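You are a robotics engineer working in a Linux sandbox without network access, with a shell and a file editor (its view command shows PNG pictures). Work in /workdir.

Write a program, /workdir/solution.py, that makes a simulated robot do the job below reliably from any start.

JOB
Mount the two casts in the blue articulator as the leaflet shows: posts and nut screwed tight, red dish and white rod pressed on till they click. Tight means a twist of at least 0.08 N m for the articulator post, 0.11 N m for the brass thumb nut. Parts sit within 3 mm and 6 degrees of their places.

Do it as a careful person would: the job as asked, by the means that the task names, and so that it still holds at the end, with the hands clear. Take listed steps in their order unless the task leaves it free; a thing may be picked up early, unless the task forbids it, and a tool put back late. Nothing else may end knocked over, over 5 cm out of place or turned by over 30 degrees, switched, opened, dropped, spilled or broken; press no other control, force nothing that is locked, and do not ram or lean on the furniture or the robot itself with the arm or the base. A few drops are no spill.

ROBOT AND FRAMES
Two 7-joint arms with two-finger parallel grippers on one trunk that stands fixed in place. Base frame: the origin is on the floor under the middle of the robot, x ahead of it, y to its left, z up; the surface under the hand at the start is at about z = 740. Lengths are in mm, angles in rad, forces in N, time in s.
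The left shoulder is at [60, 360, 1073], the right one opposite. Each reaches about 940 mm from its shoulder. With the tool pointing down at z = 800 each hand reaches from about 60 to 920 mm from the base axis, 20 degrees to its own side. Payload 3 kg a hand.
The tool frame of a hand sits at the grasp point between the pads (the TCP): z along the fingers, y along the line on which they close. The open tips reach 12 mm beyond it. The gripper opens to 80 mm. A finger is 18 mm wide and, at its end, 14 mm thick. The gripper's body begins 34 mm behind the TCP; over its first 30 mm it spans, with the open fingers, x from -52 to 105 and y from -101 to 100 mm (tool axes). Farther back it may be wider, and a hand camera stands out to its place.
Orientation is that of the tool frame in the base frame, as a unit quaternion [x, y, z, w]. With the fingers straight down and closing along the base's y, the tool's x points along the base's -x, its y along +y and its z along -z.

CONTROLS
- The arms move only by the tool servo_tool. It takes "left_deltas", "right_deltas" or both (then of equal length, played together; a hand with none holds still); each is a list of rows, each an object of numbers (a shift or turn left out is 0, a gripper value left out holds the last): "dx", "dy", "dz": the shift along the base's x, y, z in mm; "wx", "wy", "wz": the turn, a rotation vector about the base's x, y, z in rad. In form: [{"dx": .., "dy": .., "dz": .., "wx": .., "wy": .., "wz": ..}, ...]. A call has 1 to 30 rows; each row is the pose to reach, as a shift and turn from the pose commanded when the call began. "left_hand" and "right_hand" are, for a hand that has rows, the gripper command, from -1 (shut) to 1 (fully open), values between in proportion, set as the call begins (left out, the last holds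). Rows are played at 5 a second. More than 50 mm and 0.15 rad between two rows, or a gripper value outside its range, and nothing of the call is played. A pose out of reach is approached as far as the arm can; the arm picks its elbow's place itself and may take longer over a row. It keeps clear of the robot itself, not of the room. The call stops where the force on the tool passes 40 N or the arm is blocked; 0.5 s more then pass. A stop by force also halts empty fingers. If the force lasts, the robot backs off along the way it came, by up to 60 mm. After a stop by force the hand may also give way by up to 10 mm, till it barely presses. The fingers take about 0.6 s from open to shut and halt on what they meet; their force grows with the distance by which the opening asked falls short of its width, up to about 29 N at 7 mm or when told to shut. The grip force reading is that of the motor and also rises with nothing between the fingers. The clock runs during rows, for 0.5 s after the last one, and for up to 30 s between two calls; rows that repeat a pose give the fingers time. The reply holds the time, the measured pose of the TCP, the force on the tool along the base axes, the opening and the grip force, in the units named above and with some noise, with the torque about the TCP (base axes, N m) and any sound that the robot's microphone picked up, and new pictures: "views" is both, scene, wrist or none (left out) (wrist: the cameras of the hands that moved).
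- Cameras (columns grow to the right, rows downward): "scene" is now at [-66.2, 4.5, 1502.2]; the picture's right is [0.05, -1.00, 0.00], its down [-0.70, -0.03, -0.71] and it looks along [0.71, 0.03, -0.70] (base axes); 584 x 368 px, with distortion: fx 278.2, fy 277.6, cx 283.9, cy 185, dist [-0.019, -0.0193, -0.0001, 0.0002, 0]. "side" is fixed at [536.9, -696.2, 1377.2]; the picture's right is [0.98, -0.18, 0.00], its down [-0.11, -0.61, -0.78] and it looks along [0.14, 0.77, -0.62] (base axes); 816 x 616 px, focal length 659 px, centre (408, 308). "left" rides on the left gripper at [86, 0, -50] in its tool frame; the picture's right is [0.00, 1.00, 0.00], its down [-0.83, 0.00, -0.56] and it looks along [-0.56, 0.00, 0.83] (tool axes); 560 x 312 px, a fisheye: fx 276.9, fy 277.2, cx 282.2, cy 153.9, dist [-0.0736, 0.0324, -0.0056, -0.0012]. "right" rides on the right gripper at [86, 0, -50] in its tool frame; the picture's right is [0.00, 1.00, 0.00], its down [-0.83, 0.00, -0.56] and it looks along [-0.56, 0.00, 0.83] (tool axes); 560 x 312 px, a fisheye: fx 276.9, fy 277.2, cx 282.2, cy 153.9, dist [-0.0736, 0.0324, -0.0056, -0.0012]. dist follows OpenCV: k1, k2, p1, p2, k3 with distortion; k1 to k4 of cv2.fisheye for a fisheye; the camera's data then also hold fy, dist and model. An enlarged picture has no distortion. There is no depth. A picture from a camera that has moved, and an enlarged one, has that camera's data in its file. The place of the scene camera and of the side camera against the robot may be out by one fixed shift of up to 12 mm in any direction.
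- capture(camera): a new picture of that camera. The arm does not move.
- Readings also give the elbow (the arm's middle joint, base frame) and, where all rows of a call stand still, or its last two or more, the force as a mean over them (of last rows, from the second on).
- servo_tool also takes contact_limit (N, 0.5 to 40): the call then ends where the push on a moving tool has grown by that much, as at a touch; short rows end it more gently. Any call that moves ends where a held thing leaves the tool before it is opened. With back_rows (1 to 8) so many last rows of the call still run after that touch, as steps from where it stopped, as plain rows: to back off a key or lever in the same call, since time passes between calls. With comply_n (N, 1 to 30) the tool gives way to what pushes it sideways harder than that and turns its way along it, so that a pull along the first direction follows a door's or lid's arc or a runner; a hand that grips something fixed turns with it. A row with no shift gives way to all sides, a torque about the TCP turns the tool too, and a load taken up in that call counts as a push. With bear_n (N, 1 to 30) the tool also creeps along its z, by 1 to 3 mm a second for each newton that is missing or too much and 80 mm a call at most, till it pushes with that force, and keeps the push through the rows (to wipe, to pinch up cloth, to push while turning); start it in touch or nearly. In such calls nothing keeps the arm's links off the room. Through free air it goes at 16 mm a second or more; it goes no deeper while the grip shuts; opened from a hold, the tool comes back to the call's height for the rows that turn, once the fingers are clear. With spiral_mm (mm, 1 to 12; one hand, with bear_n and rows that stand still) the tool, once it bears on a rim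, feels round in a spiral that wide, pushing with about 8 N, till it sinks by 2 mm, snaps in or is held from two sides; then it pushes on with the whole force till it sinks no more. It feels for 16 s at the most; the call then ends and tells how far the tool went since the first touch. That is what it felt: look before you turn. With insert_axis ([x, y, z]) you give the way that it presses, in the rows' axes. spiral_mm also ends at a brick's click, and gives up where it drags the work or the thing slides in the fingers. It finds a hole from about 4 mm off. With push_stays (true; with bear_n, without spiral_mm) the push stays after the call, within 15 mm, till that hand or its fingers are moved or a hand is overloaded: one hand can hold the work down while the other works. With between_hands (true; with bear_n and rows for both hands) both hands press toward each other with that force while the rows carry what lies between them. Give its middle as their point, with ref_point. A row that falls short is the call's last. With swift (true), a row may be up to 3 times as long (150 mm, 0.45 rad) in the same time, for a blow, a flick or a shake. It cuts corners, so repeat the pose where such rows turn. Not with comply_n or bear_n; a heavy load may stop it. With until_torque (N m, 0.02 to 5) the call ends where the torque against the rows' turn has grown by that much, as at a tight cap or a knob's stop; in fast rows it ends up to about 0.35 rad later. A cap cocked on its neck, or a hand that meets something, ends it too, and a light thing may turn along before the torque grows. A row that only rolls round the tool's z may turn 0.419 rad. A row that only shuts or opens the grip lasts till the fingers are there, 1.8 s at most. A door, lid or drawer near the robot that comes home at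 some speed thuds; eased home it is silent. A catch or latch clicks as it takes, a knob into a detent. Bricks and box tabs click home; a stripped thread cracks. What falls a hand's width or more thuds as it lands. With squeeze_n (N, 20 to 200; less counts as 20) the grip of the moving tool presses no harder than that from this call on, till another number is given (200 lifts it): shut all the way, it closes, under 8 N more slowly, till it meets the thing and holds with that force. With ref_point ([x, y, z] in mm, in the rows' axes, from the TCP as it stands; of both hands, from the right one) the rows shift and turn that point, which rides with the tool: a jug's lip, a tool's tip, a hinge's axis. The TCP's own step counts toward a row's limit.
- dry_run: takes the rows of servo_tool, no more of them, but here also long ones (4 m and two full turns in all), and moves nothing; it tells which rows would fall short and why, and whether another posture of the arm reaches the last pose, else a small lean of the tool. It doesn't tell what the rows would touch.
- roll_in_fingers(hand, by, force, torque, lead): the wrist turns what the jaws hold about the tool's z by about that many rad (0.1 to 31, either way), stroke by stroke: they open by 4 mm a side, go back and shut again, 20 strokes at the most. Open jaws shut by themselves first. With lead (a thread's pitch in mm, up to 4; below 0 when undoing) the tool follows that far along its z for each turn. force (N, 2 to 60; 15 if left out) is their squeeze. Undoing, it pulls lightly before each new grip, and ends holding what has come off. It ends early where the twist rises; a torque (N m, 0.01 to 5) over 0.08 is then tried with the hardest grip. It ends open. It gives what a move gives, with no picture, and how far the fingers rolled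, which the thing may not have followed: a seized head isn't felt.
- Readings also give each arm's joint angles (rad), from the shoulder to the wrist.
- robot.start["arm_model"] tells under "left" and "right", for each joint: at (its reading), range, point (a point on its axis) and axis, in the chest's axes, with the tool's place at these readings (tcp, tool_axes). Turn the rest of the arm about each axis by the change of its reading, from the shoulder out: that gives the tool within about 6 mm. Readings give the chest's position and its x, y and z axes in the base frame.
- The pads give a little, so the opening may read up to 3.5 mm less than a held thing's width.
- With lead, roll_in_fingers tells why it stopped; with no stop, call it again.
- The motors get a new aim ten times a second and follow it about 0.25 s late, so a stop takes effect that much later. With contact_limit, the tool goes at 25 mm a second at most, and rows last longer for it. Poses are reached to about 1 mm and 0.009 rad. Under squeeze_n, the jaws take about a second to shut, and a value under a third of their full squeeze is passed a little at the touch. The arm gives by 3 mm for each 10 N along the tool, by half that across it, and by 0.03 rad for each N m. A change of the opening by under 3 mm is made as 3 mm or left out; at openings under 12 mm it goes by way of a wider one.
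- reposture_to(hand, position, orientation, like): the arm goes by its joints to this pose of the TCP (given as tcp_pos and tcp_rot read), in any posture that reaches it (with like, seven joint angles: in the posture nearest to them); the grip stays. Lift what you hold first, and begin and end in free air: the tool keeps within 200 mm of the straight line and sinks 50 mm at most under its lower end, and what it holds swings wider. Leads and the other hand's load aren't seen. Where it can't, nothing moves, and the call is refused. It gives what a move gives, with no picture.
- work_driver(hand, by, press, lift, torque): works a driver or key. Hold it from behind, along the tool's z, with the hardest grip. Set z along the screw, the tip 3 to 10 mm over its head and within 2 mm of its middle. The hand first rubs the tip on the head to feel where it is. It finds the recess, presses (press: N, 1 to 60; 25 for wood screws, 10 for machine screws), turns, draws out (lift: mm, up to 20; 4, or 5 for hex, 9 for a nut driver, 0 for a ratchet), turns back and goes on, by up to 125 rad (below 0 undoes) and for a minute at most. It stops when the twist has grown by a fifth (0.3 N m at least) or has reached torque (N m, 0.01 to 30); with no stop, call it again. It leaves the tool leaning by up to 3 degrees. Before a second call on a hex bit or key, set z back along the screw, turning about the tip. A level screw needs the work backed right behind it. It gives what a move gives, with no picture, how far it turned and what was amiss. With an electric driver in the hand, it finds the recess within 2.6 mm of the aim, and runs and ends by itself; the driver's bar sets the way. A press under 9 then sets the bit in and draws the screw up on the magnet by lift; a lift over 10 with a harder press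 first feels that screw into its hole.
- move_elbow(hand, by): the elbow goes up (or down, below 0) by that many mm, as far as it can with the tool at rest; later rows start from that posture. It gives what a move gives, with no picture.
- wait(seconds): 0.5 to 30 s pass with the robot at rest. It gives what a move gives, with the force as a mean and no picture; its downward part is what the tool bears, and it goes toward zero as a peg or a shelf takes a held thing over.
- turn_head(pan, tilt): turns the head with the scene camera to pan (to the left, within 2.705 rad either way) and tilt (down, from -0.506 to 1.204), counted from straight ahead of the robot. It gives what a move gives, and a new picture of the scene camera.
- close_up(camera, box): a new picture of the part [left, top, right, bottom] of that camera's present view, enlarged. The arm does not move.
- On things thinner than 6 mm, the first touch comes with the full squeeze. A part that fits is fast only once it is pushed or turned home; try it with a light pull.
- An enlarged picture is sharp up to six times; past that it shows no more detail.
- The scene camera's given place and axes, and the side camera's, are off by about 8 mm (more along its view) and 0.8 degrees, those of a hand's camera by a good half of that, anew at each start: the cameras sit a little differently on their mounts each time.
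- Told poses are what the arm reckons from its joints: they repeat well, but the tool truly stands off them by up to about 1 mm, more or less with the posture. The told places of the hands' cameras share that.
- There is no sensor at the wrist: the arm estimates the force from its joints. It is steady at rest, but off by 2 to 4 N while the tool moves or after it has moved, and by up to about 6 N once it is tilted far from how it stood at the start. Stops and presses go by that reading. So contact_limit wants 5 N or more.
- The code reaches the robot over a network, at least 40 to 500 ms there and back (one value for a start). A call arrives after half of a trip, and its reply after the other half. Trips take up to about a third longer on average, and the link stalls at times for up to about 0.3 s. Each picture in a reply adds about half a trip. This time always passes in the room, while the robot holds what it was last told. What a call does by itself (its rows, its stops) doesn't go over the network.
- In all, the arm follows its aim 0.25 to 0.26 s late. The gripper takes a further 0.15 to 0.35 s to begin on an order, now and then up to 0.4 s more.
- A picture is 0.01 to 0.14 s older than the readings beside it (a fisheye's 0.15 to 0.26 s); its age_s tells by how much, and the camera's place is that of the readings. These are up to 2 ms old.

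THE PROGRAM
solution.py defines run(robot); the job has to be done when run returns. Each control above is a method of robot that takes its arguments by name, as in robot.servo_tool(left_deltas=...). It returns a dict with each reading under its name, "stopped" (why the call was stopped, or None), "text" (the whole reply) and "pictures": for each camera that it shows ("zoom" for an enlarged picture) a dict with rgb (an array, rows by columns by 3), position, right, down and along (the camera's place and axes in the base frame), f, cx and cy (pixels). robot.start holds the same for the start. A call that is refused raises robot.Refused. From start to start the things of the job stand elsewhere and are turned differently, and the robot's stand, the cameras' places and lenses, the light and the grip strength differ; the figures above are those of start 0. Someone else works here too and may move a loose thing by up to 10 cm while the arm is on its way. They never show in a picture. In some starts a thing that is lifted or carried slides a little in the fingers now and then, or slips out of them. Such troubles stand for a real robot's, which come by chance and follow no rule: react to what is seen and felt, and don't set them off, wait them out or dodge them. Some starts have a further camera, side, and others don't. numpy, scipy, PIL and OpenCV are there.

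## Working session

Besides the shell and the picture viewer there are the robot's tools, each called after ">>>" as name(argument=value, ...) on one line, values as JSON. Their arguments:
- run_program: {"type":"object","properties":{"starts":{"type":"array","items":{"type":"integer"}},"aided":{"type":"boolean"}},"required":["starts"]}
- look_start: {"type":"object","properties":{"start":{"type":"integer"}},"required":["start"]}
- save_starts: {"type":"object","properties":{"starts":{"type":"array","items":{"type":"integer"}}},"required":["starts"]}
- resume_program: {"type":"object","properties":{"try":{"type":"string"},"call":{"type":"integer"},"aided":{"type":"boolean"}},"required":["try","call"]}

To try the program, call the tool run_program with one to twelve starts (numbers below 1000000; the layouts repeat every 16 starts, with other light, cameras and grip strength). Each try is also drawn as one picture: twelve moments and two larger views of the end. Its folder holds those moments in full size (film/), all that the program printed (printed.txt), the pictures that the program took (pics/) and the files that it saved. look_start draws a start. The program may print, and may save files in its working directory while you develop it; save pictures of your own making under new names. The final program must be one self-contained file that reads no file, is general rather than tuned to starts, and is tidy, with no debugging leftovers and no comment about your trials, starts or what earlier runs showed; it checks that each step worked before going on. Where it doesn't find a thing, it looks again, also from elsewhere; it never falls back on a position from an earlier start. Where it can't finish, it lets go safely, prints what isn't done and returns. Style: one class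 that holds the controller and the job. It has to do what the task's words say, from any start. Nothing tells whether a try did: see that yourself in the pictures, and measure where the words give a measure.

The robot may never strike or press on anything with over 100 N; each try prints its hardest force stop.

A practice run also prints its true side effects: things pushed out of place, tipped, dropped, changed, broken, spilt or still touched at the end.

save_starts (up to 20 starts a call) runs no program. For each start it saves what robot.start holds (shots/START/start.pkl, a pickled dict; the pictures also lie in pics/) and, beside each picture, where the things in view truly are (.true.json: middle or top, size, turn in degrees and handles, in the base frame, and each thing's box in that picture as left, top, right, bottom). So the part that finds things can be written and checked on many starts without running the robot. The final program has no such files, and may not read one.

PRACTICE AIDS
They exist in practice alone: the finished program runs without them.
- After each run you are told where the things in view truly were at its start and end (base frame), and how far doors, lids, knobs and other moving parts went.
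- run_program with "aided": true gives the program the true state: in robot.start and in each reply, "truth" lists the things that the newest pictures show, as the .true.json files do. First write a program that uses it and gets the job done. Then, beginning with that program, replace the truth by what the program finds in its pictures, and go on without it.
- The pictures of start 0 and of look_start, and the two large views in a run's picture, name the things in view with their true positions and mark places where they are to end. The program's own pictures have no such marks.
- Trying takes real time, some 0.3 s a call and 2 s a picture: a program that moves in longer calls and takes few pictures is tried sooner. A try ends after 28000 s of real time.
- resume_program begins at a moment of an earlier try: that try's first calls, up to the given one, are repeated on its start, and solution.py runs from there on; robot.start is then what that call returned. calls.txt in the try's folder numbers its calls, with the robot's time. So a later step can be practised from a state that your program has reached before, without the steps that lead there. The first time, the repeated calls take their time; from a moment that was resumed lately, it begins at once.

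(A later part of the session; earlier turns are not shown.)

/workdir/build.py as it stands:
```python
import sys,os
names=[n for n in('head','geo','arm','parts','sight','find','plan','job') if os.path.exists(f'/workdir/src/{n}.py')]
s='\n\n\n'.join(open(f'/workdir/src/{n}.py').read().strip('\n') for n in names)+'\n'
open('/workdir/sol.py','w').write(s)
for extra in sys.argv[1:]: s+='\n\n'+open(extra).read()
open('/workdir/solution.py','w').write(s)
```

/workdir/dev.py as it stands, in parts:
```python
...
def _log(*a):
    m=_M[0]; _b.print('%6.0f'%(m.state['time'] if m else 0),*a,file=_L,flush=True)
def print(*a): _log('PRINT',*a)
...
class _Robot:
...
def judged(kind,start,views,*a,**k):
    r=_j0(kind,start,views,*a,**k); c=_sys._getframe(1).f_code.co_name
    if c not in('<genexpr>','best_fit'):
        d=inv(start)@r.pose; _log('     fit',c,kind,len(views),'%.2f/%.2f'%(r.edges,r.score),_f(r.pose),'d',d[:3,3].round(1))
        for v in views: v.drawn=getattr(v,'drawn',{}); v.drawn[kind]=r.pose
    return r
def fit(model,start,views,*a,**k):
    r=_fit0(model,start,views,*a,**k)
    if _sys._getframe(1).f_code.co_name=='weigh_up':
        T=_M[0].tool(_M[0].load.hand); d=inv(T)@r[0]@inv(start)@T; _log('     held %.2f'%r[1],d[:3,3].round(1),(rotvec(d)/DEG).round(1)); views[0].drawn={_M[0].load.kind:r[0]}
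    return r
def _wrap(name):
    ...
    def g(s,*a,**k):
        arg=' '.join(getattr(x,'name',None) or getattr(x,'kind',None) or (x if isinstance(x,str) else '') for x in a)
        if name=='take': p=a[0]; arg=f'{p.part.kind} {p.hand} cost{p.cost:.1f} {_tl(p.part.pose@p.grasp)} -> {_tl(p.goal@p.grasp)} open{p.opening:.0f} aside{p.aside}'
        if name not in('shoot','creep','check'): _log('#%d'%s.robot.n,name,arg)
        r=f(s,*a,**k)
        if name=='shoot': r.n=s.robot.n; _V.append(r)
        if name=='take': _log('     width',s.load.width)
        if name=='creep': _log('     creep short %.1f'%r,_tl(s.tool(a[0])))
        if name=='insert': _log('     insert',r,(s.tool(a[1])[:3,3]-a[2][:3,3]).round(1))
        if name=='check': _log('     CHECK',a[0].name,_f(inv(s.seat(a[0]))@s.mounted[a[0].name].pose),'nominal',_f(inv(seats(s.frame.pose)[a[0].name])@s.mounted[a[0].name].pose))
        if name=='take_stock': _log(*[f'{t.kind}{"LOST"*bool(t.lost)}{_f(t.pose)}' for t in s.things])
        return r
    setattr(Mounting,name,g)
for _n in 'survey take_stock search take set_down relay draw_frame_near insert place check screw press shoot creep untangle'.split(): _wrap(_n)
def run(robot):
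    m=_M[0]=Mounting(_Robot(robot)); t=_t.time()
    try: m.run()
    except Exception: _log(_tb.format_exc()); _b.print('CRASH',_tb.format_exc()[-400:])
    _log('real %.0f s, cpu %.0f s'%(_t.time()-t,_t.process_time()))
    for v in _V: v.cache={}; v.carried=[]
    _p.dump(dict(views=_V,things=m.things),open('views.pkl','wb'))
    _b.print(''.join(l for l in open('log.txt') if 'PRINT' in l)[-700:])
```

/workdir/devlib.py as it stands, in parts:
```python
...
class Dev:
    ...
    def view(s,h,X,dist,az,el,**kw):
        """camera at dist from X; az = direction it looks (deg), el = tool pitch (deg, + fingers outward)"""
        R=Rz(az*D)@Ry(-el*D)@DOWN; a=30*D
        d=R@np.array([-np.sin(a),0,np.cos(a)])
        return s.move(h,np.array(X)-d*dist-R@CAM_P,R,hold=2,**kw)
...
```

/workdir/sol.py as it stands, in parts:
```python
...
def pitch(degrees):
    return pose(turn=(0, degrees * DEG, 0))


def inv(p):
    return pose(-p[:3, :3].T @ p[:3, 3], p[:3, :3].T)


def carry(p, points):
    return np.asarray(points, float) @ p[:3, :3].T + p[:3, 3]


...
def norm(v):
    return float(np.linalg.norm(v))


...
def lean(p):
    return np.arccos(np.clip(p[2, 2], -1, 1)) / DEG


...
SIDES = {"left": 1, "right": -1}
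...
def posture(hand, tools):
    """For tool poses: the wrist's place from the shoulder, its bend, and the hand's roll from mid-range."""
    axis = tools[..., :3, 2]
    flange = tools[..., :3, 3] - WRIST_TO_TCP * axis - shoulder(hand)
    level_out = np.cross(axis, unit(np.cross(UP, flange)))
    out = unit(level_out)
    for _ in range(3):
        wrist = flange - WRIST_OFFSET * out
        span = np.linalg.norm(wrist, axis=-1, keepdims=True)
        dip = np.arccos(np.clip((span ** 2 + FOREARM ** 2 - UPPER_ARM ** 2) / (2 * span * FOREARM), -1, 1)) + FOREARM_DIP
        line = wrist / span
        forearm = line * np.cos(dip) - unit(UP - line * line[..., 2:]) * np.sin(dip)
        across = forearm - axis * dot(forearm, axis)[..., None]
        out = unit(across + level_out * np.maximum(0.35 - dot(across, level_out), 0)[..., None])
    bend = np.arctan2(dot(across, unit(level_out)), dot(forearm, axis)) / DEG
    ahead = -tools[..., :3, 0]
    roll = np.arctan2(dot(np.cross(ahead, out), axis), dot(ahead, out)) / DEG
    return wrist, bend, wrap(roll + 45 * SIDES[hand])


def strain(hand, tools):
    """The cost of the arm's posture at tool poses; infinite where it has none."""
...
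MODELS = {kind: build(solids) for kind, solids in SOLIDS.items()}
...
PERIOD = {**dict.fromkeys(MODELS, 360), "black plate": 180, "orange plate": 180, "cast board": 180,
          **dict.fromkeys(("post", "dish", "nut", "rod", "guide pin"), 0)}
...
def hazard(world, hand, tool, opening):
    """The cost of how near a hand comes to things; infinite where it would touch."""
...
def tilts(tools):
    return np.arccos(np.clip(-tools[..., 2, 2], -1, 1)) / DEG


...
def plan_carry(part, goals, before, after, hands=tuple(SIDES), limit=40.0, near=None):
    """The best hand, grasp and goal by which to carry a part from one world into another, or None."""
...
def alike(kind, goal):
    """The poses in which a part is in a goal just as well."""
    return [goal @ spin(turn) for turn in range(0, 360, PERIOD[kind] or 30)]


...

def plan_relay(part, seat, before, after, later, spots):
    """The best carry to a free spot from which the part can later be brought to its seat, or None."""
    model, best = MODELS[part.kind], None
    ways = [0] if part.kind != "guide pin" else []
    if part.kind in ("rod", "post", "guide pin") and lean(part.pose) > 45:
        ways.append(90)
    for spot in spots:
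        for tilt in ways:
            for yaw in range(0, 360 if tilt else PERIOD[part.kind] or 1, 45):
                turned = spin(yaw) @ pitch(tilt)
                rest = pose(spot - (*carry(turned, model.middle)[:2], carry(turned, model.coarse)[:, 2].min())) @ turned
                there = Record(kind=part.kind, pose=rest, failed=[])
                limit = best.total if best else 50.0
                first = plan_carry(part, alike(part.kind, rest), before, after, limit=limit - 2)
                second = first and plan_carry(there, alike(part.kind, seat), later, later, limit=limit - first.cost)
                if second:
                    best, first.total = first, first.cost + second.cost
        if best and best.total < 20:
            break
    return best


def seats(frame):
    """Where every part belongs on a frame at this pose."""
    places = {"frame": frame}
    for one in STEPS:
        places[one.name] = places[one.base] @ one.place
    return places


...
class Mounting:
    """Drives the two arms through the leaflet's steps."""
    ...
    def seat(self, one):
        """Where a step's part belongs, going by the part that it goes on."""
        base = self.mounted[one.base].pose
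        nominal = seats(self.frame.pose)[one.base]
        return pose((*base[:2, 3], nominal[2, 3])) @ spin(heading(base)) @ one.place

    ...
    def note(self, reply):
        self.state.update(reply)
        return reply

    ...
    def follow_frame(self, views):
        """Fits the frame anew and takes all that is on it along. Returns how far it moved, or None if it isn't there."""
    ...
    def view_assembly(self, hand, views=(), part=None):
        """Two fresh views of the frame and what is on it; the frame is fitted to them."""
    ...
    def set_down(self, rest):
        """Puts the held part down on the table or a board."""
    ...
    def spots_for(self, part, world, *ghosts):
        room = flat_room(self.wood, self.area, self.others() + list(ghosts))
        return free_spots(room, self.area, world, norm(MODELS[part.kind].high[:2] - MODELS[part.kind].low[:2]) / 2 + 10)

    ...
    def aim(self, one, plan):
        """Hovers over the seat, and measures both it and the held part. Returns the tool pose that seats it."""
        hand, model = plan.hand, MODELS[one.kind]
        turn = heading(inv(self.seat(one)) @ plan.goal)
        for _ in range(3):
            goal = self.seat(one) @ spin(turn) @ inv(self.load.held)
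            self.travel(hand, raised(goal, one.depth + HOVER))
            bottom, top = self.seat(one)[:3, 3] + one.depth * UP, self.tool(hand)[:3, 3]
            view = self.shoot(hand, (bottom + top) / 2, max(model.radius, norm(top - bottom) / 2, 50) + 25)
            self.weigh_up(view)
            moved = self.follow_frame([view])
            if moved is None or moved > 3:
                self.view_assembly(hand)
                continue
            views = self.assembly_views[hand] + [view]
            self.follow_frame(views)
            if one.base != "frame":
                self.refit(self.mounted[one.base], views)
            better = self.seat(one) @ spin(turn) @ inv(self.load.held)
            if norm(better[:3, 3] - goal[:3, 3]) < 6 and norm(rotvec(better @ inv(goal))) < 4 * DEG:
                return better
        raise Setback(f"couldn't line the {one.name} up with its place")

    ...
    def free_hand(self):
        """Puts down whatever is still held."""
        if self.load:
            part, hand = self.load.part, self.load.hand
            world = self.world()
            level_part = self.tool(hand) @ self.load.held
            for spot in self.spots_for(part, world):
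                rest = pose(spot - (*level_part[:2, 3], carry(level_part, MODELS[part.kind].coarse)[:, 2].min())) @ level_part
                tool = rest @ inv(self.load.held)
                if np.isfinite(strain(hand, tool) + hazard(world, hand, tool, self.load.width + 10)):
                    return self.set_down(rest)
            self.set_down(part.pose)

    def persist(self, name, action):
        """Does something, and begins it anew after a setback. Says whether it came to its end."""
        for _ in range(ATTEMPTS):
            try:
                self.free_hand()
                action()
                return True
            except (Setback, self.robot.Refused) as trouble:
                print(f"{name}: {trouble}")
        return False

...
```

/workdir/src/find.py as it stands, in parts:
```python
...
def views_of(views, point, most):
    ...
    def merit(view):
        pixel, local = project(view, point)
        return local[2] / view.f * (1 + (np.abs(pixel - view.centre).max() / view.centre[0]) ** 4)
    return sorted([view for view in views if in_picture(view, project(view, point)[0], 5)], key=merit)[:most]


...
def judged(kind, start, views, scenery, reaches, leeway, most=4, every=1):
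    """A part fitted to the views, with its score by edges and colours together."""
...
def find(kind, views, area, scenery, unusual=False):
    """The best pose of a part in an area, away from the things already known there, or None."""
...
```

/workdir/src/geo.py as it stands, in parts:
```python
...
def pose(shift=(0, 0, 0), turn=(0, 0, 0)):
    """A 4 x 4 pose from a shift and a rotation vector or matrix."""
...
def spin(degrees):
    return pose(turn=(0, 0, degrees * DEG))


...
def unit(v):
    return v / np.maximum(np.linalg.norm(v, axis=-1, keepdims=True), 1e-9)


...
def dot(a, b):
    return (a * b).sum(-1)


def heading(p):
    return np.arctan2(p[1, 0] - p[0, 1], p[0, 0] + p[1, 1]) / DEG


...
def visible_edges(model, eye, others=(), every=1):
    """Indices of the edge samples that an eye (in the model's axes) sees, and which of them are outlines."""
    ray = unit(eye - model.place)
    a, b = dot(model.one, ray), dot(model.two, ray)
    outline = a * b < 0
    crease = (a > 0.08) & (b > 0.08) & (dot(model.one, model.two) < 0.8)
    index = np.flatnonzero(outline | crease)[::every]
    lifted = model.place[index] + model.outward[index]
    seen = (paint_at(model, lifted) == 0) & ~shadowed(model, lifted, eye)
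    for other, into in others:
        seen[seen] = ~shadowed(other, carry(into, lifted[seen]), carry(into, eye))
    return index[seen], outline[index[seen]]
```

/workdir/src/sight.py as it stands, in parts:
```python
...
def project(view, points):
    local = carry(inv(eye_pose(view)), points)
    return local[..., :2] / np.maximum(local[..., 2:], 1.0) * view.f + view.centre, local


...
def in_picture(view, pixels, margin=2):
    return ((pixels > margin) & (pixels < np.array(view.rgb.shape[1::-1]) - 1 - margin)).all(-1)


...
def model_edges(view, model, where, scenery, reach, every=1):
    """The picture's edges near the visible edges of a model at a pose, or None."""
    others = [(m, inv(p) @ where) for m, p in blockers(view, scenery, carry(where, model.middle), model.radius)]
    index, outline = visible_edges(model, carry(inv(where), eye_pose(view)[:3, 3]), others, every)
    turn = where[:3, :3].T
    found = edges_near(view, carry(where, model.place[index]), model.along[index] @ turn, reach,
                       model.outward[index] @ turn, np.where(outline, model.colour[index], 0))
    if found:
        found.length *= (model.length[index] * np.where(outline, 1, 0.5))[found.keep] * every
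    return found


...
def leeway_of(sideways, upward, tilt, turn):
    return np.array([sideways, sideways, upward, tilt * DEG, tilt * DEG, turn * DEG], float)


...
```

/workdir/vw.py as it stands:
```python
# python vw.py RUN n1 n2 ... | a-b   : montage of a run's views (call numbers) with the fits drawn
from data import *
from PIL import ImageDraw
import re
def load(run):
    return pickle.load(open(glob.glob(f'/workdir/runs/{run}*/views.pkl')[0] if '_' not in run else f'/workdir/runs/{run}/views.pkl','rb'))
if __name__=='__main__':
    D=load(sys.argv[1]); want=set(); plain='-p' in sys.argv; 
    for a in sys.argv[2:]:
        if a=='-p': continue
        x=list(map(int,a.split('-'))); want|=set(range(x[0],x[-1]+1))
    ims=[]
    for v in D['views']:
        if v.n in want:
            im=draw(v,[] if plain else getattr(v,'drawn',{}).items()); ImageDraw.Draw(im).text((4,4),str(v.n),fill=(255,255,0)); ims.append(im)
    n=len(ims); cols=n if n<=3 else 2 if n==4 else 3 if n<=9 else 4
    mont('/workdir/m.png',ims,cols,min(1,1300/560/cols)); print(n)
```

View /workdir/m.png

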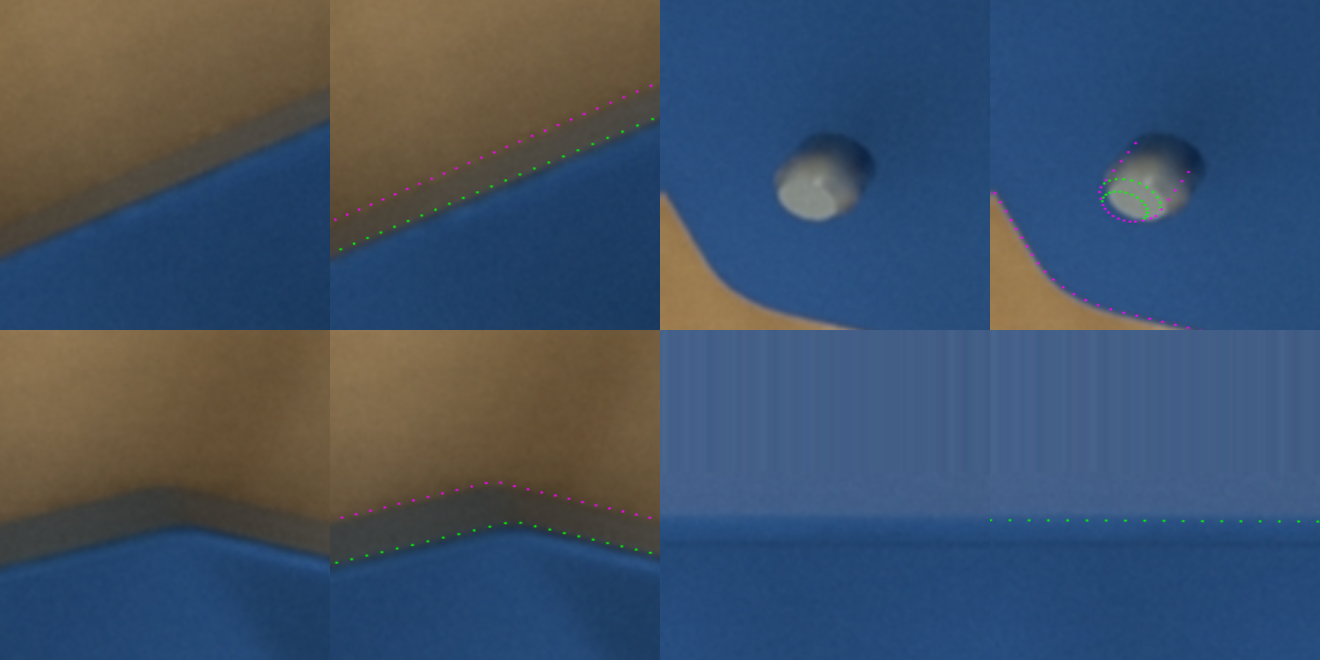

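```bash
cd /workdir && ls -la --time-style=full-iso runs/011_start*/views.pkl | awk '{print $7,$9}' | sort | head -12; ls runs/014_start11 | head; du -sh runs; df -h /workdir | tail -1
python - <<'E'
import re
def sub(f,a,b):
    s=open(f).read(); assert a in s,(f,a); open(f,'w').write(s.replace(a,b,1))
sub('src/geo.py','''    """Indices of the edge samples that an eye (in the model's axes) sees, and which of them are outlines."""
    ray = unit(eye - model.place)
    a, b = dot(model.one, ray), dot(model.two, ray)
    outline = a * b < 0
    crease = (a > 0.08) & (b > 0.08) & (dot(model.one, model.two) < 0.8)
    index = np.flatnonzero(outline | crease)[::every]
''','''    """The edge samples that an eye (in the model's axes) sees: indices, which are plain outlines, and weights.

    A flat face that is seen at a glancing angle mirrors its surroundings, so its near edge counts and not its far one.
    """
    ray = unit(eye - model.place)
    a, b = dot(model.one, ray), dot(model.two, ray)
    sharp = dot(model.one, model.two) < 0.8
    outline = (a * b < 0) & ~(sharp & (np.maximum(a, b) < 0.35))
    crease = sharp & (a > 0) & (b > 0)
    weight = np.select([outline, crease & (np.minimum(a, b) < 0.35), crease], [1.0, 1.0, 0.5], 0.25)
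    index = np.flatnonzero((a * b < 0) | crease)[::every]
''')
sub('src/geo.py','return index[seen], outline[index[seen]]','return index[seen], outline[index[seen]], weight[index[seen]]')
sub('src/sight.py','index, outline = visible_edges(','index, outline, weight = visible_edges(')
sub('src/sight.py','(model.length[index] * np.where(outline, 1, 0.5))','(model.length[index] * weight)')
sub('src/find.py','index, outline = visible_edges(','index, outline, _ = visible_edges(')
sub('src/find.py','''        return local[2] / view.f * (1 + (np.abs(pixel - view.centre).max() / view.centre[0]) ** 4)
    return sorted([view for view in views if in_picture(view, project(view, point)[0], 5)], key=merit)[:most]
''','''        return local[2] / view.f * (1 + (np.abs(pixel - view.centre).max() / view.centre[0]) ** 4)
    return sorted([view for view in views if in_picture(view, project(view, point)[0], 5)] or views, key=merit)[:most]
''')
E
python build.py; cat t16.py; cat > t20.py <<'E'
from vw import *
D=load('014'); T=D['things']
for v in D['views']:
    if 'frame' in getattr(v,'drawn',{}) and v.n>60:
        F=pose((692.1,131.6,740.4))@spin(-0.1)
        r=judged('frame',F,[v],[],(8,4,2,1.5),leeway_of(8,.7,.1,5)); r2=judged('frame',F,[v],[],(2,1.5),leeway_of(1,.5,.1,.5))
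        print(v.n,'%.2f'%r.score,(r.pose[:3,3]-F[:3,3]).round(1),round(heading(r.pose),1),'| %.2f'%r2.score,(r2.pose[:3,3]-F[:3,3]).round(1),round(heading(r2.pose),1))
E
python t20.py
```

```text
03:27:55.075799870 runs/011_start2/views.pkl
03:27:59.263800046 runs/011_start1/views.pkl
03:28:04.207800255 runs/011_start15/views.pkl
03:28:05.811800322 runs/011_start4/views.pkl
03:28:28.879801295 runs/011_start0/views.pkl
03:28:38.051801682 runs/011_start14/views.pkl
03:28:42.995801891 runs/011_start7/views.pkl
03:28:51.487802249 runs/011_start10/views.pkl
03:29:07.125318547 runs/011_start8/views.pkl
03:29:08.595802970 runs/011_start12/views.pkl
03:29:16.275803294 runs/011_start13/views.pkl
03:29:22.479803556 runs/011_start5/views.pkl
calls.txt
film
film.png
log.txt
pics
printed.txt
solution.py
views.pkl
995M	runs
/dev/vda        252G  2.5G   79G   3% /
from data import *
order=['frame','bow','orange plate','bite record','dish','lower cast','upper cast','black plate','nut','post','post','guide pin','rod','cast board','parts board']
out={}
for s in map(int,sys.argv[1:] or STARTS):
    V=calibrated(s); T=truths(V['truth']); F=T[0][1][:3,3]; area=np.array([F[:2]-(280,520),F[:2]+(200,520)])
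    views=[v for h in SIDES for v in V[h]['survey']+V[h]['frame'][:2]]
    sc=[]; line=''; t0=time.time(); out[s]=[]
    for k in order:
        t=time.time()
        if k=='parts board':
            P=dict(out[s])['guide pin'][:3,3]; r=best_fit(k,[pose((P[0],P[1],TABLE+8))@spin(a)@pose(-np.array(PIN_HOLDER)) for a in range(0,360,6)],views,sc)
        else: r=find_any_way(k,views,area,sc)
        tt=[(norm(carry(r.pose,MODELS[k].middle)-x['centre']),x,W) for kk,W,x in T if kk==k] if r else []
        if tt:
            e,x,W=min(tt,key=lambda a:a[0]); ye=wrap(heading(r.pose)-heading(W),PERIOD[k]) if PERIOD[k] else 0
            bad=e>3.5 or abs(ye)>4 or abs(lean(r.pose)-x['tilt'])>6
            line+=f" {k[:3]} {r.score:.2f}"+(f" BAD({e:.0f},{ye:.0f},{lean(r.pose):.0f}/{x['tilt']})" if bad else '')
        else: line+=f" {k[:5]} {r and round(r.score,2)} {carry(inv(T[0][1]),r.pose[:3,3]).round()} {wrap(heading(r.pose)-heading(T[0][1]),PERIOD[k]):.0f}"
        if r: sc.append((MODELS[k],r.pose)); out[s].append((k,r.pose))
    print(s,'%.0fs'%(time.time()-t0),line,flush=True)
pickle.dump(out,open('found.pkl','wb'))
62 0.57 [-0.3 -0.3 -0.2] -0.3 | 0.56 [-0.3 -0.3 -0.1] -0.3
73 0.40 [ 0.4 -1.2 -0.1] 0.0 | 0.40 [ 0.4 -1.1 -0. ] -0.0
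81 0.49 [-0.3  0.6  0.4] -0.8 | 0.49 [-0.4  0.6  0.3] -0.7
83 0.49 [-0.6  1.1  0.1] -0.8 | 0.49 [-0.6  1.   0. ] -0.7
92 0.51 [-0.7  0.6  0.2] -0.7 | 0.51 [-0.7  0.5  0.1] -0.6
94 0.48 [-1.1  0.3  0. ] -0.7 | 0.48 [-1.   0.3 -0. ] -0.6
104 0.53 [-0.1  0.7  0.3] -0.6 | 0.52 [-0.1  0.4  0.1] -0.5
106 0.42 [-0.3  0.9  0.4] -0.7 | 0.42 [-0.3  0.8  0.3] -0.6
108 0.45 [-1.7  0.6 -0.3] -0.2 | 0.44 [-1.6  0.6 -0.3] -0.2
110 0.51 [-0.4  0.8  0.3] -0.6 | 0.50 [-0.3  0.4  0. ] -0.4
112 0.42 [-0.7  0.8  0.5] -0.7 | 0.42 [-0.7  0.7  0.4] -0.7
114 0.45 [-1.   0.2 -0.1] -0.7 | 0.46 [-1.   0.2 -0.1] -0.6
116 0.51 [-0.3  0.9  0.3] -0.6 | 0.50 [-0.2  0.6  0. ] -0.5
118 0.42 [-0.5  0.9  0.3] -0.7 | 0.42 [-0.5  0.8  0.2] -0.6
120 0.44 [-0.6  0.7 -0.1] -0.6 | 0.44 [-0.5  0.7 -0.1] -0.6
137 0.43 [-0.5  1.   0.4] -0.6 | 0.41 [-0.5  1.   0.3] -0.6
143 0.47 [0.1 0.1 0.3] -0.1 | 0.47 [0.1 0.1 0.3] -0.1
145 0.51 [-0.   0.6  0.2] 0.0 | 0.50 [0.1 0.5 0.1] 0.0
154 0.40 [0.3 0.  0.3] 0.0 | 0.40 [0.4 0.  0.2] 0.0
156 0.53 [0.6 0.2 0.3] 0.0 | 0.52 [0.6 0.1 0.2] 0.0
166 0.30 [0.7 0.1 0.6] 0.0 | 0.30 [0.7 0.  0.6] 0.0
168 0.47 [ 0.6 -0.   0.8] -0.1 | 0.45 [ 0.5 -0.1  0.7] -0.1
170 0.49 [ 0.1 -0.2 -0. ] -0.1 | 0.49 [ 0.1 -0.2 -0. ] -0.1
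172 0.30 [ 0.4 -0.1  0.9] -0.1 | 0.30 [ 0.4 -0.1  0.8] -0.1
174 0.47 [0.4 0.2 0.4] -0.1 | 0.47 [0.4 0.2 0.3] -0.1
176 0.50 [ 0.3 -0.3 -0.1] -0.0 | 0.50 [ 0.3 -0.3 -0.1] -0.0
178 0.30 [ 0.6 -0.1  0.3] -0.0 | 0.30 [ 0.6 -0.2  0.3] -0.0
180 0.47 [ 0.5 -0.   0.5] -0.2 | 0.47 [ 0.5 -0.1  0.4] -0.1
182 0.48 [0.3 0.6 0.1] -0.0 | 0.48 [0.3 0.5 0.1] -0.0
198 0.34 [ 0.5 -0.1  0.7] -0.0 | 0.35 [ 0.5 -0.2  0.6] -0.0
200 0.47 [0.3 0.1 0.2] -0.1 | 0.47 [0.3 0.1 0.2] -0.1
202 0.49 [ 0.1 -1.  -0. ] -0.1 | 0.49 [ 0.1 -1.  -0. ] -0.1
```

```bash
cd /workdir && ls runs/014_start11/pics | sed -n '1,6p;100,104p'; cat > sub.py <<'E'
def sub(f,a,b):
    f='/workdir/'+(f if '.' in f else f'src/{f}.py'); s=open(f).read(); assert s.count(a)>=1,(f,a); open(f,'w').write(s.replace(a,b,1))
def between(f,a,z,b):
    f='/workdir/'+(f if '.' in f else f'src/{f}.py'); s=open(f).read(); i=s.index(a); j=s.index(z,i) if z else len(s); open(f,'w').write(s[:i]+b+s[j:])
E
python - <<'E'
from sub import *
between('job','''            moved = self.follow_frame([view])''','''            if one.base != "frame":''','''            moved = self.follow_frame([view])
            if moved is None or moved > 2.5:
                self.view_assembly(hand)
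                if attempt == 0:
                    continue
            views = self.assembly_views[hand] + [view]
            self.follow_frame(views)
''')
sub('job','''        for _ in range(3):
            goal = self.seat(one) @ spin(turn)''','''        for attempt in range(3):
            goal = self.seat(one) @ spin(turn)''')
sub('job','''                self.view_assembly(hand)
                if attempt == 0:
                    continue
''','''                if attempt == 0:
                    self.view_assembly(hand)
                    continue
''')
sub('job','''            if moved is None or moved > 2.5:
                if attempt == 0:
                    self.view_assembly(hand)
                    continue
''','''            if attempt == 0 and (moved is None or moved > 2.5):
                self.view_assembly(hand)
                continue
''')
between('job','''            level_part = self.tool(hand) @ self.load.held''','''    def persist(''','''            best = (np.inf, part.pose)
            for spot in self.spots_for(part, world):
                for rest in resting(part.kind, spot, True):
                    tool = rest @ inv(self.load.held)
                    if tilts(tool) < 70 and (tool @ self.load.held)[2, 2] > 0.9 * part.pose[2, 2] - 0.1:
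                        cost = strain(hand, tool) + hazard(world, hand, tool, self.load.width + 10) + tilts(tool) / 10
                        best = min(best, (cost + norm(spot - self.tool(hand)[:3, 3]) / 100, rest), key=lambda one: one[0])
            self.set_down(best[1])

''')
between('plan','''def plan_relay(''','''def seats(''','''def resting(kind, spot, lying):
    """The poses in which a part can be left on a spot: upright, and a slender one also on its side."""
    model = MODELS[kind]
    turns = [] if kind == "guide pin" else [spin(yaw) for yaw in range(0, 360, 30)]
    if lying and kind in ("rod", "post", "guide pin"):
        turns += [spin(yaw) @ pitch(90) @ spin(roll) for yaw in range(0, 360, 45) for roll in range(0, 360, 30)]
    return [pose(spot - (*carry(turn, model.middle)[:2], carry(turn, model.coarse)[:, 2].min())) @ turn for turn in turns]


def plan_relay(part, seat, before, after, later, spots):
    """The best carry to a free spot from which the part can later be brought to its seat, or None."""
    model, best = MODELS[part.kind], None
    ways = [0] if part.kind != "guide pin" else []
    if part.kind in ("rod", "post", "guide pin") and lean(part.pose) > 45:
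        ways.append(90)
    for spot in spots:
        for tilt in ways:
            for yaw in range(0, 360 if tilt else PERIOD[part.kind] or 1, 45):
                turned = spin(yaw) @ pitch(tilt)
                rest = pose(spot - (*carry(turned, model.middle)[:2], carry(turned, model.coarse)[:, 2].min())) @ turned
                there = Record(kind=part.kind, pose=rest, failed=[])
                limit = best.total if best else 50.0
                first = plan_carry(part, alike(part.kind, rest), before, after, limit=limit - 2)
                second = first and plan_carry(there, alike(part.kind, seat), later, later, limit=limit - first.cost)
                if second:
                    best, first.total = first, first.cost + second.cost
        if best and best.total < 20:
            break
    return best


''')
# tracer: light views, saved states, resume
sub('dev.py',"if name=='shoot': r.n=s.robot.n; _V.append(r)","if name=='shoot': r.n=s.robot.n; r.drawn={}; _V.append(Record(**{**r.__dict__,'rgb':None,'cache':{},'carried':[]}))")
sub('dev.py',"v.drawn=getattr(v,'drawn',{}); v.drawn[kind]=r.pose","getattr(v,'drawn',{})[kind]=r.pose")
sub('dev.py',"views[0].drawn={_M[0].load.kind:r[0]}","views[0].drawn[_M[0].load.kind]=r[0]")
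sub('dev.py',"        r=f(s,*a,**k)\n","        if name=='carry_out' and not s.load: _save(s)\n        r=f(s,*a,**k)\n")
sub('dev.py',"if name not in('shoot','creep','check')","if name not in('shoot','creep','check','carry_out')")
sub('dev.py',"'survey take_stock","'carry_out survey take_stock")
between('dev.py','def run(robot):',None,'''def _save(m):
    d={k:v for k,v in m.__dict__.items() if k not in('robot','assembly_views','state')}
    _p.dump(d,open('state_%d.pkl'%m.robot.n,'wb'))
def run(robot):
    import os; t=_t.time(); R=_Robot(robot)
    if robot.start['time']>5:
        f,n=open('/workdir/resume.txt').read().split(); m=Mounting.__new__(Mounting); m.__dict__.update(_p.load(open(f'/workdir/runs/{f}/state_{n}.pkl','rb')))
        m.robot=R; m.state=dict(robot.start); m.assembly_views={h:[] for h in SIDES}; m.survey=m.draw_frame_near=lambda:None; m.note(R.wait(seconds=0.5))
        _b.print(f,n,file=_L)
    else: m=Mounting(R)
    _M[0]=m
    try: m.run()
    except Exception: _log(_tb.format_exc()); _b.print('CRASH',_tb.format_exc()[-300:])
    _log('real %.0f s, cpu %.0f s'%(_t.time()-t,_t.process_time()))
    _p.dump(dict(views=_V,things=m.things),open('views.pkl','wb'))
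    _b.print([l for l in open('log.txt') if 'PRINT' in l][-1][:60])
''')
sub('dev.py',"if k not in('robot','assembly_views','state')","if k not in('robot','assembly_views','state','survey','draw_frame_near')")
sub('vw.py',"def load(run):\n    return pickle.load(open(glob.glob(f'/workdir/runs/{run}*/views.pkl')[0] if '_' not in run else f'/workdir/runs/{run}/views.pkl','rb'))",'''def folder(run): return glob.glob(f'/workdir/runs/{run}*')[0] if ':' not in run else '/workdir/runs/%03d_start%d'%tuple(map(int,run.split(':')))
def load(run,want=None):
    D=pickle.load(open(folder(run)+'/views.pkl','rb'))
    for v in D['views']:
        if v.rgb is None and (want is None or v.n in want): v.rgb=np.array(Image.open(glob.glob(folder(run)+'/pics/%03d_zoom*.png'%v.n)[0]).convert('RGB'))
    return D''')
sub('vw.py',"D=load(sys.argv[1]); want","want")
sub('vw.py',"    ims=[]\n","    ims=[]; D=load(sys.argv[1],want)\n")
E
python build.py dev.py
```

```text
000_left.json
000_left.png
000_right.json
000_right.png
000_scene.json
000_scene.png
146_zoom.png
148_zoom.json
148_zoom.png
155_zoom.json
155_zoom.png
```

```bash
cd /workdir && head -12 runs/014_start11/calls.txt | cut -c1-150; sed -n '142,147p' runs/014_start11/calls.txt | cut -c1-150; ls runs/014_start11/pics | grep png | tr '\n' ' '; python -c "
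from vw import *
print([v.n for v in load('014')['views']])"
```

```text
1 0.1 s capture
2 0.3 s capture
3 2.6 s reposture_to
4 5.1 s reposture_to
5 6.3 s turn_head
6 6.5 s close_up
7 9.7 s servo_tool
8 9.8 s close_up
9 11.4 s servo_tool
10 11.5 s close_up
11 13.2 s servo_tool
12 13.4 s close_up
142 378.6 s servo_tool
143 378.7 s close_up
144 384.5 s servo_tool
145 384.6 s close_up
146 388.0 s servo_tool
147 391.9 s servo_tool
000_left.png 000_right.png 000_scene.png 000_side.png 001_left.png 002_right.png 006_scene.png 007_zoom.png 009_zoom.png 012_zoom.png 014_zoom.png 016_zoom.png 019_zoom.png 021_zoom.png 024_zoom.png 026_zoom.png 029_zoom.png 031_zoom.png 034_zoom.png 036_zoom.png 040_zoom.png 042_zoom.png 045_zoom.png 047_zoom.png 050_zoom.png 052_zoom.png 055_zoom.png 057_zoom.png 061_zoom.png 064_zoom.png 074_zoom.png 077_zoom.png 079_zoom.png 083_zoom.png 090_zoom.png 100_zoom.png 103_zoom.png 115_zoom.png 117_zoom.png 119_zoom.png 122_zoom.png 128_zoom.png 130_zoom.png 133_zoom.png 135_zoom.png 137_zoom.png 139_zoom.png 142_zoom.png 144_zoom.png 146_zoom.png 148_zoom.png 155_zoom.png 158_zoom.png 165_zoom.png 171_zoom.png 173_zoom.png 185_zoom.png 187_zoom.png 189_zoom.png 191_zoom.png 198_zoom.png 200_zoom.png 202_zoom.png 204_zoom.png 206_zoom.png 209_zoom.png 211_zoom.png 213_zoom.png 215_zoom.png 217_zoom.png 224_zoom.png 226_zoom.png 232_zoom.png 234_zoom.png 236_zoom.png 240_zoom.png 242_zoom.png 245_zoom.png [8, 10, 12, 14, 16, 18, 20, 22, 24, 26, 28, 30, 33, 35, 37, 39, 41, 43, 45, 47, 50, 52, 60, 62, 64, 67, 73, 81, 83, 92, 94, 96, 98, 104, 106, 108, 110, 112, 114, 116, 118, 120, 122, 128, 131, 137, 143, 145, 154, 156, 158, 160, 166, 168, 170, 172, 174, 176, 178, 180, 182, 184, 190, 192, 198, 200, 202, 205, 207, 210]
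```

```bash
cd /workdir && python - <<'E'
from sub import *
between('vw.py',"    for v in D['views']:\n        if v.rgb is None","    return D","""    for v,f in zip(D['views'][::-1],sorted(glob.glob(folder(run)+'/pics/*_zoom.png'),key=lambda f:-int(f.split('/')[-1].split('_')[0]))):
        if v.rgb is None and (want is None or v.n in want): v.rgb=np.array(Image.open(f).convert('RGB'))
""")
E
rm -rf runs/00[1-8]_* runs/010_*; (while true; do free -m | awk 'NR==2{print $3}' >> /tmp/mem.txt; sleep 30; done) > /dev/null 2>&1 &
```

```text
(no output)
```

>>> run_program(starts=[9,2,3,7])

```text
start 9: the program ran to its end; ended at 1365 s after 452 calls; force stops 0; side effects: ar plate top on the floor; ar bow on the floor; ar nut on the floor; ar rest on the floor; picture: runs/015_start9/film.png
truly, at the start (base frame, mm): blue articulator frame middle [750.0, 30.0, 755.0], turned -90.0 degrees; black mounting plate middle [609.0, 171.0, 754.0], turned -16.0 degrees; yellow lower cast middle [652.0, 260.0, 769.0], turned -90.0 degrees; purple bite record middle [649.0, 353.0, 753.0], turned -90.0 degrees; green upper cast middle [761.0, 339.0, 769.0], turned -22.0 degrees; orange mounting plate middle [750.0, 257.0, 765.0], turned -90.0 degrees; blue articulator bow middle [700.0, -260.0, 765.0], turned -90.0 degrees; guide pin middle [728.0, -153.0, 819.0], turned -90.0 degrees; articulator post middle [700.0, -105.0, 800.0], turned -90.0 degrees; articulator post middle [762.0, -105.0, 800.0], turned -90.0 degrees; red guide dish middle [750.0, 173.0, 754.0], turned -90.0 degrees; brass thumb nut middle [619.0, -81.0, 755.0], turned 58.0 degrees; white rest rod middle [642.0, -150.0, 755.0], turned -80.0 degrees; grey cast board middle [700.0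, 265.0, 744.0], turned -90.0 degrees; address label middle [659.0, -430.0, 815.0], turned -90.0 degrees; wooden parts board middle [700.0, -205.0, 765.0], turned -90.0 degrees
truly, at the end (base frame, mm): blue articulator frame middle [652.0, 31.0, 755.0], turned -91.0 degrees; black mounting plate middle [659.0, 31.0, 764.0], turned -91.0 degrees; yellow lower cast middle [657.0, 31.0, 787.0], turned -91.0 degrees; purple bite record middle [649.0, 32.0, 810.0], turned -91.0 degrees; green upper cast middle [658.0, 32.0, 833.0], turned -91.0 degrees; orange mounting plate middle [298.0, 48.0, 34.0], turned 14.0 degrees; blue articulator bow middle [298.0, 53.0, 32.0], turned 12.0 degrees; guide pin middle [721.0, 263.0, 754.0], turned -133.0 degrees; articulator post middle [723.0, 85.0, 811.0], turned -87.0 degrees; articulator post middle [722.0, -25.0, 811.0], turned -58.0 degrees; red guide dish middle [584.0, 32.0, 764.0], turned -91.0 degrees; brass thumb nut middle [305.0, 47.0, 23.0], turned -57.0 degrees; white rest rod middle [317.0, -2.0, 20.0], turned -156.0 degrees; address label middle [659.0, -430.0, 815.0], turned -90.0 degrees; folded teal t-shirt middle [694.0, 532.0, 792.0], turned -90.0 degrees; folded teal t-shirt middle [695.0, 533.0, 771.0], turned -89.0 degrees
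  1364 PRINT Not done: guide pin

start 2: the program ran to its end; ended at 1079 s after 433 calls; force stops 1, the hardest at 40 N; side effects: none; picture: runs/015_start2/film.png
truly, at the start (base frame, mm): blue articulator frame middle [750.0, -20.0, 755.0], turned -90.0 degrees; black mounting plate middle [652.0, 123.0, 754.0], turned -90.0 degrees; yellow lower cast middle [609.0, 201.0, 769.0], turned -103.0 degrees; purple bite record middle [622.0, 304.0, 753.0], turned 125.0 degrees; green upper cast middle [809.0, 282.0, 767.0], turned -158.0 degrees; orange mounting plate middle [750.0, 207.0, 765.0], turned -90.0 degrees; blue articulator bow middle [700.0, -310.0, 765.0], turned -90.0 degrees; guide pin middle [728.0, -203.0, 819.0], turned -90.0 degrees; articulator post middle [700.0, -155.0, 800.0], turned -90.0 degrees; articulator post middle [762.0, -155.0, 800.0], turned -90.0 degrees; red guide dish middle [750.0, 123.0, 754.0], turned -90.0 degrees; brass thumb nut middle [647.0, -119.0, 752.0], turned 21.0 degrees; white rest rod middle [645.0, -220.0, 770.0], turned -90.0 degrees; grey cast board middle [700.0, 215.0, 744.0], turned -90.0 degrees; address label middle [659.0, -480.0, 815.0], turned -90.0 degrees; wooden parts board middle [700.0, -255.0, 765.0], turned -90.0 degrees
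truly, at the end (base frame, mm): blue articulator frame middle [671.0, -19.0, 755.0], turned -90.0 degrees; black mounting plate middle [677.0, -18.0, 764.0], turned -90.0 degrees; yellow lower cast middle [675.0, -18.0, 787.0], turned -90.0 degrees; purple bite record middle [667.0, -18.0, 810.0], turned -90.0 degrees; green upper cast middle [675.0, -17.0, 833.0], turned -89.0 degrees; orange mounting plate middle [694.0, 293.0, 765.0], turned 111.0 degrees; blue articulator bow middle [699.0, 295.0, 766.0], turned 110.0 degrees; guide pin middle [728.0, -203.0, 819.0], turned -90.0 degrees; articulator post middle [741.0, 36.0, 811.0], turned -58.0 degrees; articulator post middle [741.0, -74.0, 811.0], turned -117.0 degrees; red guide dish middle [603.0, -19.0, 765.0], turned -91.0 degrees; brass thumb nut middle [694.0, 292.0, 784.0], turned 98.0 degrees; white rest rod middle [645.0, -220.0, 770.0], turned -90.0 degrees; address label middle [659.0, -480.0, 815.0], turned -90.0 degrees; folded teal t-shirt middle [694.0, 483.0, 792.0], turned -90.0 degrees; label feeder middle [691.0, -480.0, 777.0], turned -90.0 degrees
  1079 PRINT Not done: nut, white rod, guide pin

start 3: the program ran to its end; ended at 1503 s after 441 calls; force stops 0; side effects: ar plate top on the floor; ar bow on the floor; ar pin on the floor; ar nut on the floor; ar rest on the floor; picture: runs/015_start3/film.png
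truly, at the start (base frame, mm): blue articulator frame middle [791.0, 69.0, 755.0], turned -94.0 degrees; black mounting plate middle [701.0, 216.0, 754.0], turned -89.0 degrees; yellow lower cast middle [700.0, 303.0, 769.0], turned -89.0 degrees; purple bite record middle [695.0, 396.0, 753.0], turned -89.0 degrees; green upper cast middle [798.0, 398.0, 769.0], turned -89.0 degrees; orange mounting plate middle [798.0, 302.0, 765.0], turned -89.0 degrees; blue articulator bow middle [750.0, -210.0, 765.0], turned -90.0 degrees; guide pin middle [778.0, -103.0, 819.0], turned -90.0 degrees; articulator post middle [750.0, -55.0, 800.0], turned -90.0 degrees; articulator post middle [812.0, -55.0, 800.0], turned -90.0 degrees; red guide dish middle [799.0, 218.0, 754.0], turned -89.0 degrees; brass thumb nut middle [690.0, -55.0, 755.0], turned -90.0 degrees; white rest rod middle [705.0, -106.0, 755.0], turned 12.0 degrees; grey cast board middle [747.0, 309.0, 744.0], turned -89.0 degrees; address label middle [709.0, -380.0, 815.0], turned -90.0 degrees; wooden parts board middle [750.0, -155.0, 765.0], turned -90.0 degrees
truly, at the end (base frame, mm): blue articulator frame middle [683.0, 77.0, 755.0], turned -94.0 degrees; black mounting plate middle [690.0, 76.0, 764.0], turned -94.0 degrees; yellow lower cast middle [688.0, 77.0, 787.0], turned -94.0 degrees; purple bite record middle [680.0, 77.0, 810.0], turned -94.0 degrees; green upper cast middle [688.0, 77.0, 833.0], turned -93.0 degrees; orange mounting plate middle [489.0, 148.0, 17.0], turned 100.0 degrees; blue articulator bow middle [494.0, 149.0, 18.0], turned 102.0 degrees; guide pin middle [208.0, -115.0, 70.0], turned 0.0 degrees; articulator post middle [756.0, 127.0, 811.0], turned -91.0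 degrees; articulator post middle [750.0, 18.0, 811.0], turned -92.0 degrees; red guide dish middle [615.0, 81.0, 764.0], turned -93.0 degrees; brass thumb nut middle [489.0, 148.0, 30.0], turned 82.0 degrees; white rest rod middle [441.0, 137.0, 44.0], turned -127.0 degrees; address label middle [709.0, -380.0, 815.0], turned -90.0 degrees; folded teal t-shirt middle [744.0, 582.0, 792.0], turned -90.0 degrees; folded teal t-shirt middle [745.0, 583.0, 771.0], turned -89.0 degrees
  1503 PRINT The casts are mounted.

start 7: the program ran to its end; ended at 1281 s after 411 calls; force stops 0; side effects: ar plate top on the floor; ar bow on the floor; ar pin on the floor; ar nut on the floor; ar rest on the floor; picture: runs/015_start7/film.png
truly, at the start (base frame, mm): blue articulator frame middle [785.0, -31.0, 755.0], turned -91.0 degrees; black mounting plate middle [669.0, 122.0, 754.0], turned 20.0 degrees; yellow lower cast middle [702.0, 210.0, 769.0], turned -90.0 degrees; purple bite record middle [699.0, 303.0, 753.0], turned -90.0 degrees; green upper cast middle [802.0, 303.0, 769.0], turned -90.0 degrees; orange mounting plate middle [800.0, 207.0, 765.0], turned -90.0 degrees; blue articulator bow middle [750.0, -310.0, 765.0], turned -90.0 degrees; guide pin middle [778.0, -203.0, 819.0], turned -90.0 degrees; articulator post middle [750.0, -155.0, 800.0], turned -90.0 degrees; articulator post middle [812.0, -155.0, 800.0], turned -90.0 degrees; red guide dish middle [800.0, 123.0, 754.0], turned -90.0 degrees; brass thumb nut middle [666.0, -150.0, 755.0], turned 127.0 degrees; white rest rod middle [733.0, -209.0, 755.0], turned -78.0 degrees; grey cast board middle [750.0, 215.0, 744.0], turned -90.0 degrees; folded teal t-shirt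 middle [744.0, 482.0, 792.0], turned -90.0 degrees; address label middle [709.0, -480.0, 815.0], turned -90.0 degrees
truly, at the end (base frame, mm): blue articulator frame middle [673.0, -31.0, 755.0], turned -92.0 degrees; black mounting plate middle [679.0, -32.0, 764.0], turned 88.0 degrees; yellow lower cast middle [677.0, -32.0, 787.0], turned -92.0 degrees; purple bite record middle [670.0, -31.0, 810.0], turned -93.0 degrees; green upper cast middle [678.0, -32.0, 833.0], turned -94.0 degrees; orange mounting plate middle [474.0, 139.0, 34.0], turned 162.0 degrees; blue articulator bow middle [474.0, 134.0, 32.0], turned 160.0 degrees; guide pin middle [423.0, 216.0, 6.0], turned 138.0 degrees; articulator post middle [745.0, 21.0, 811.0], turned -59.0 degrees; articulator post middle [741.0, -89.0, 811.0], turned -120.0 degrees; red guide dish middle [605.0, -29.0, 764.0], turned -121.0 degrees; brass thumb nut middle [482.0, 140.0, 23.0], turned 41.0 degrees; white rest rod middle [501.0, 185.0, 20.0], turned -70.0 degrees; address label middle [709.0, -480.0, 815.0], turned -90.0 degrees; folded teal t-shirt middle [744.0, 482.0, 792.0], turned -90.0 degrees; label feeder middle [741.0, -480.0, 777.0], turned -90.0 degrees
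  1281 PRINT Not done: guide pin
```

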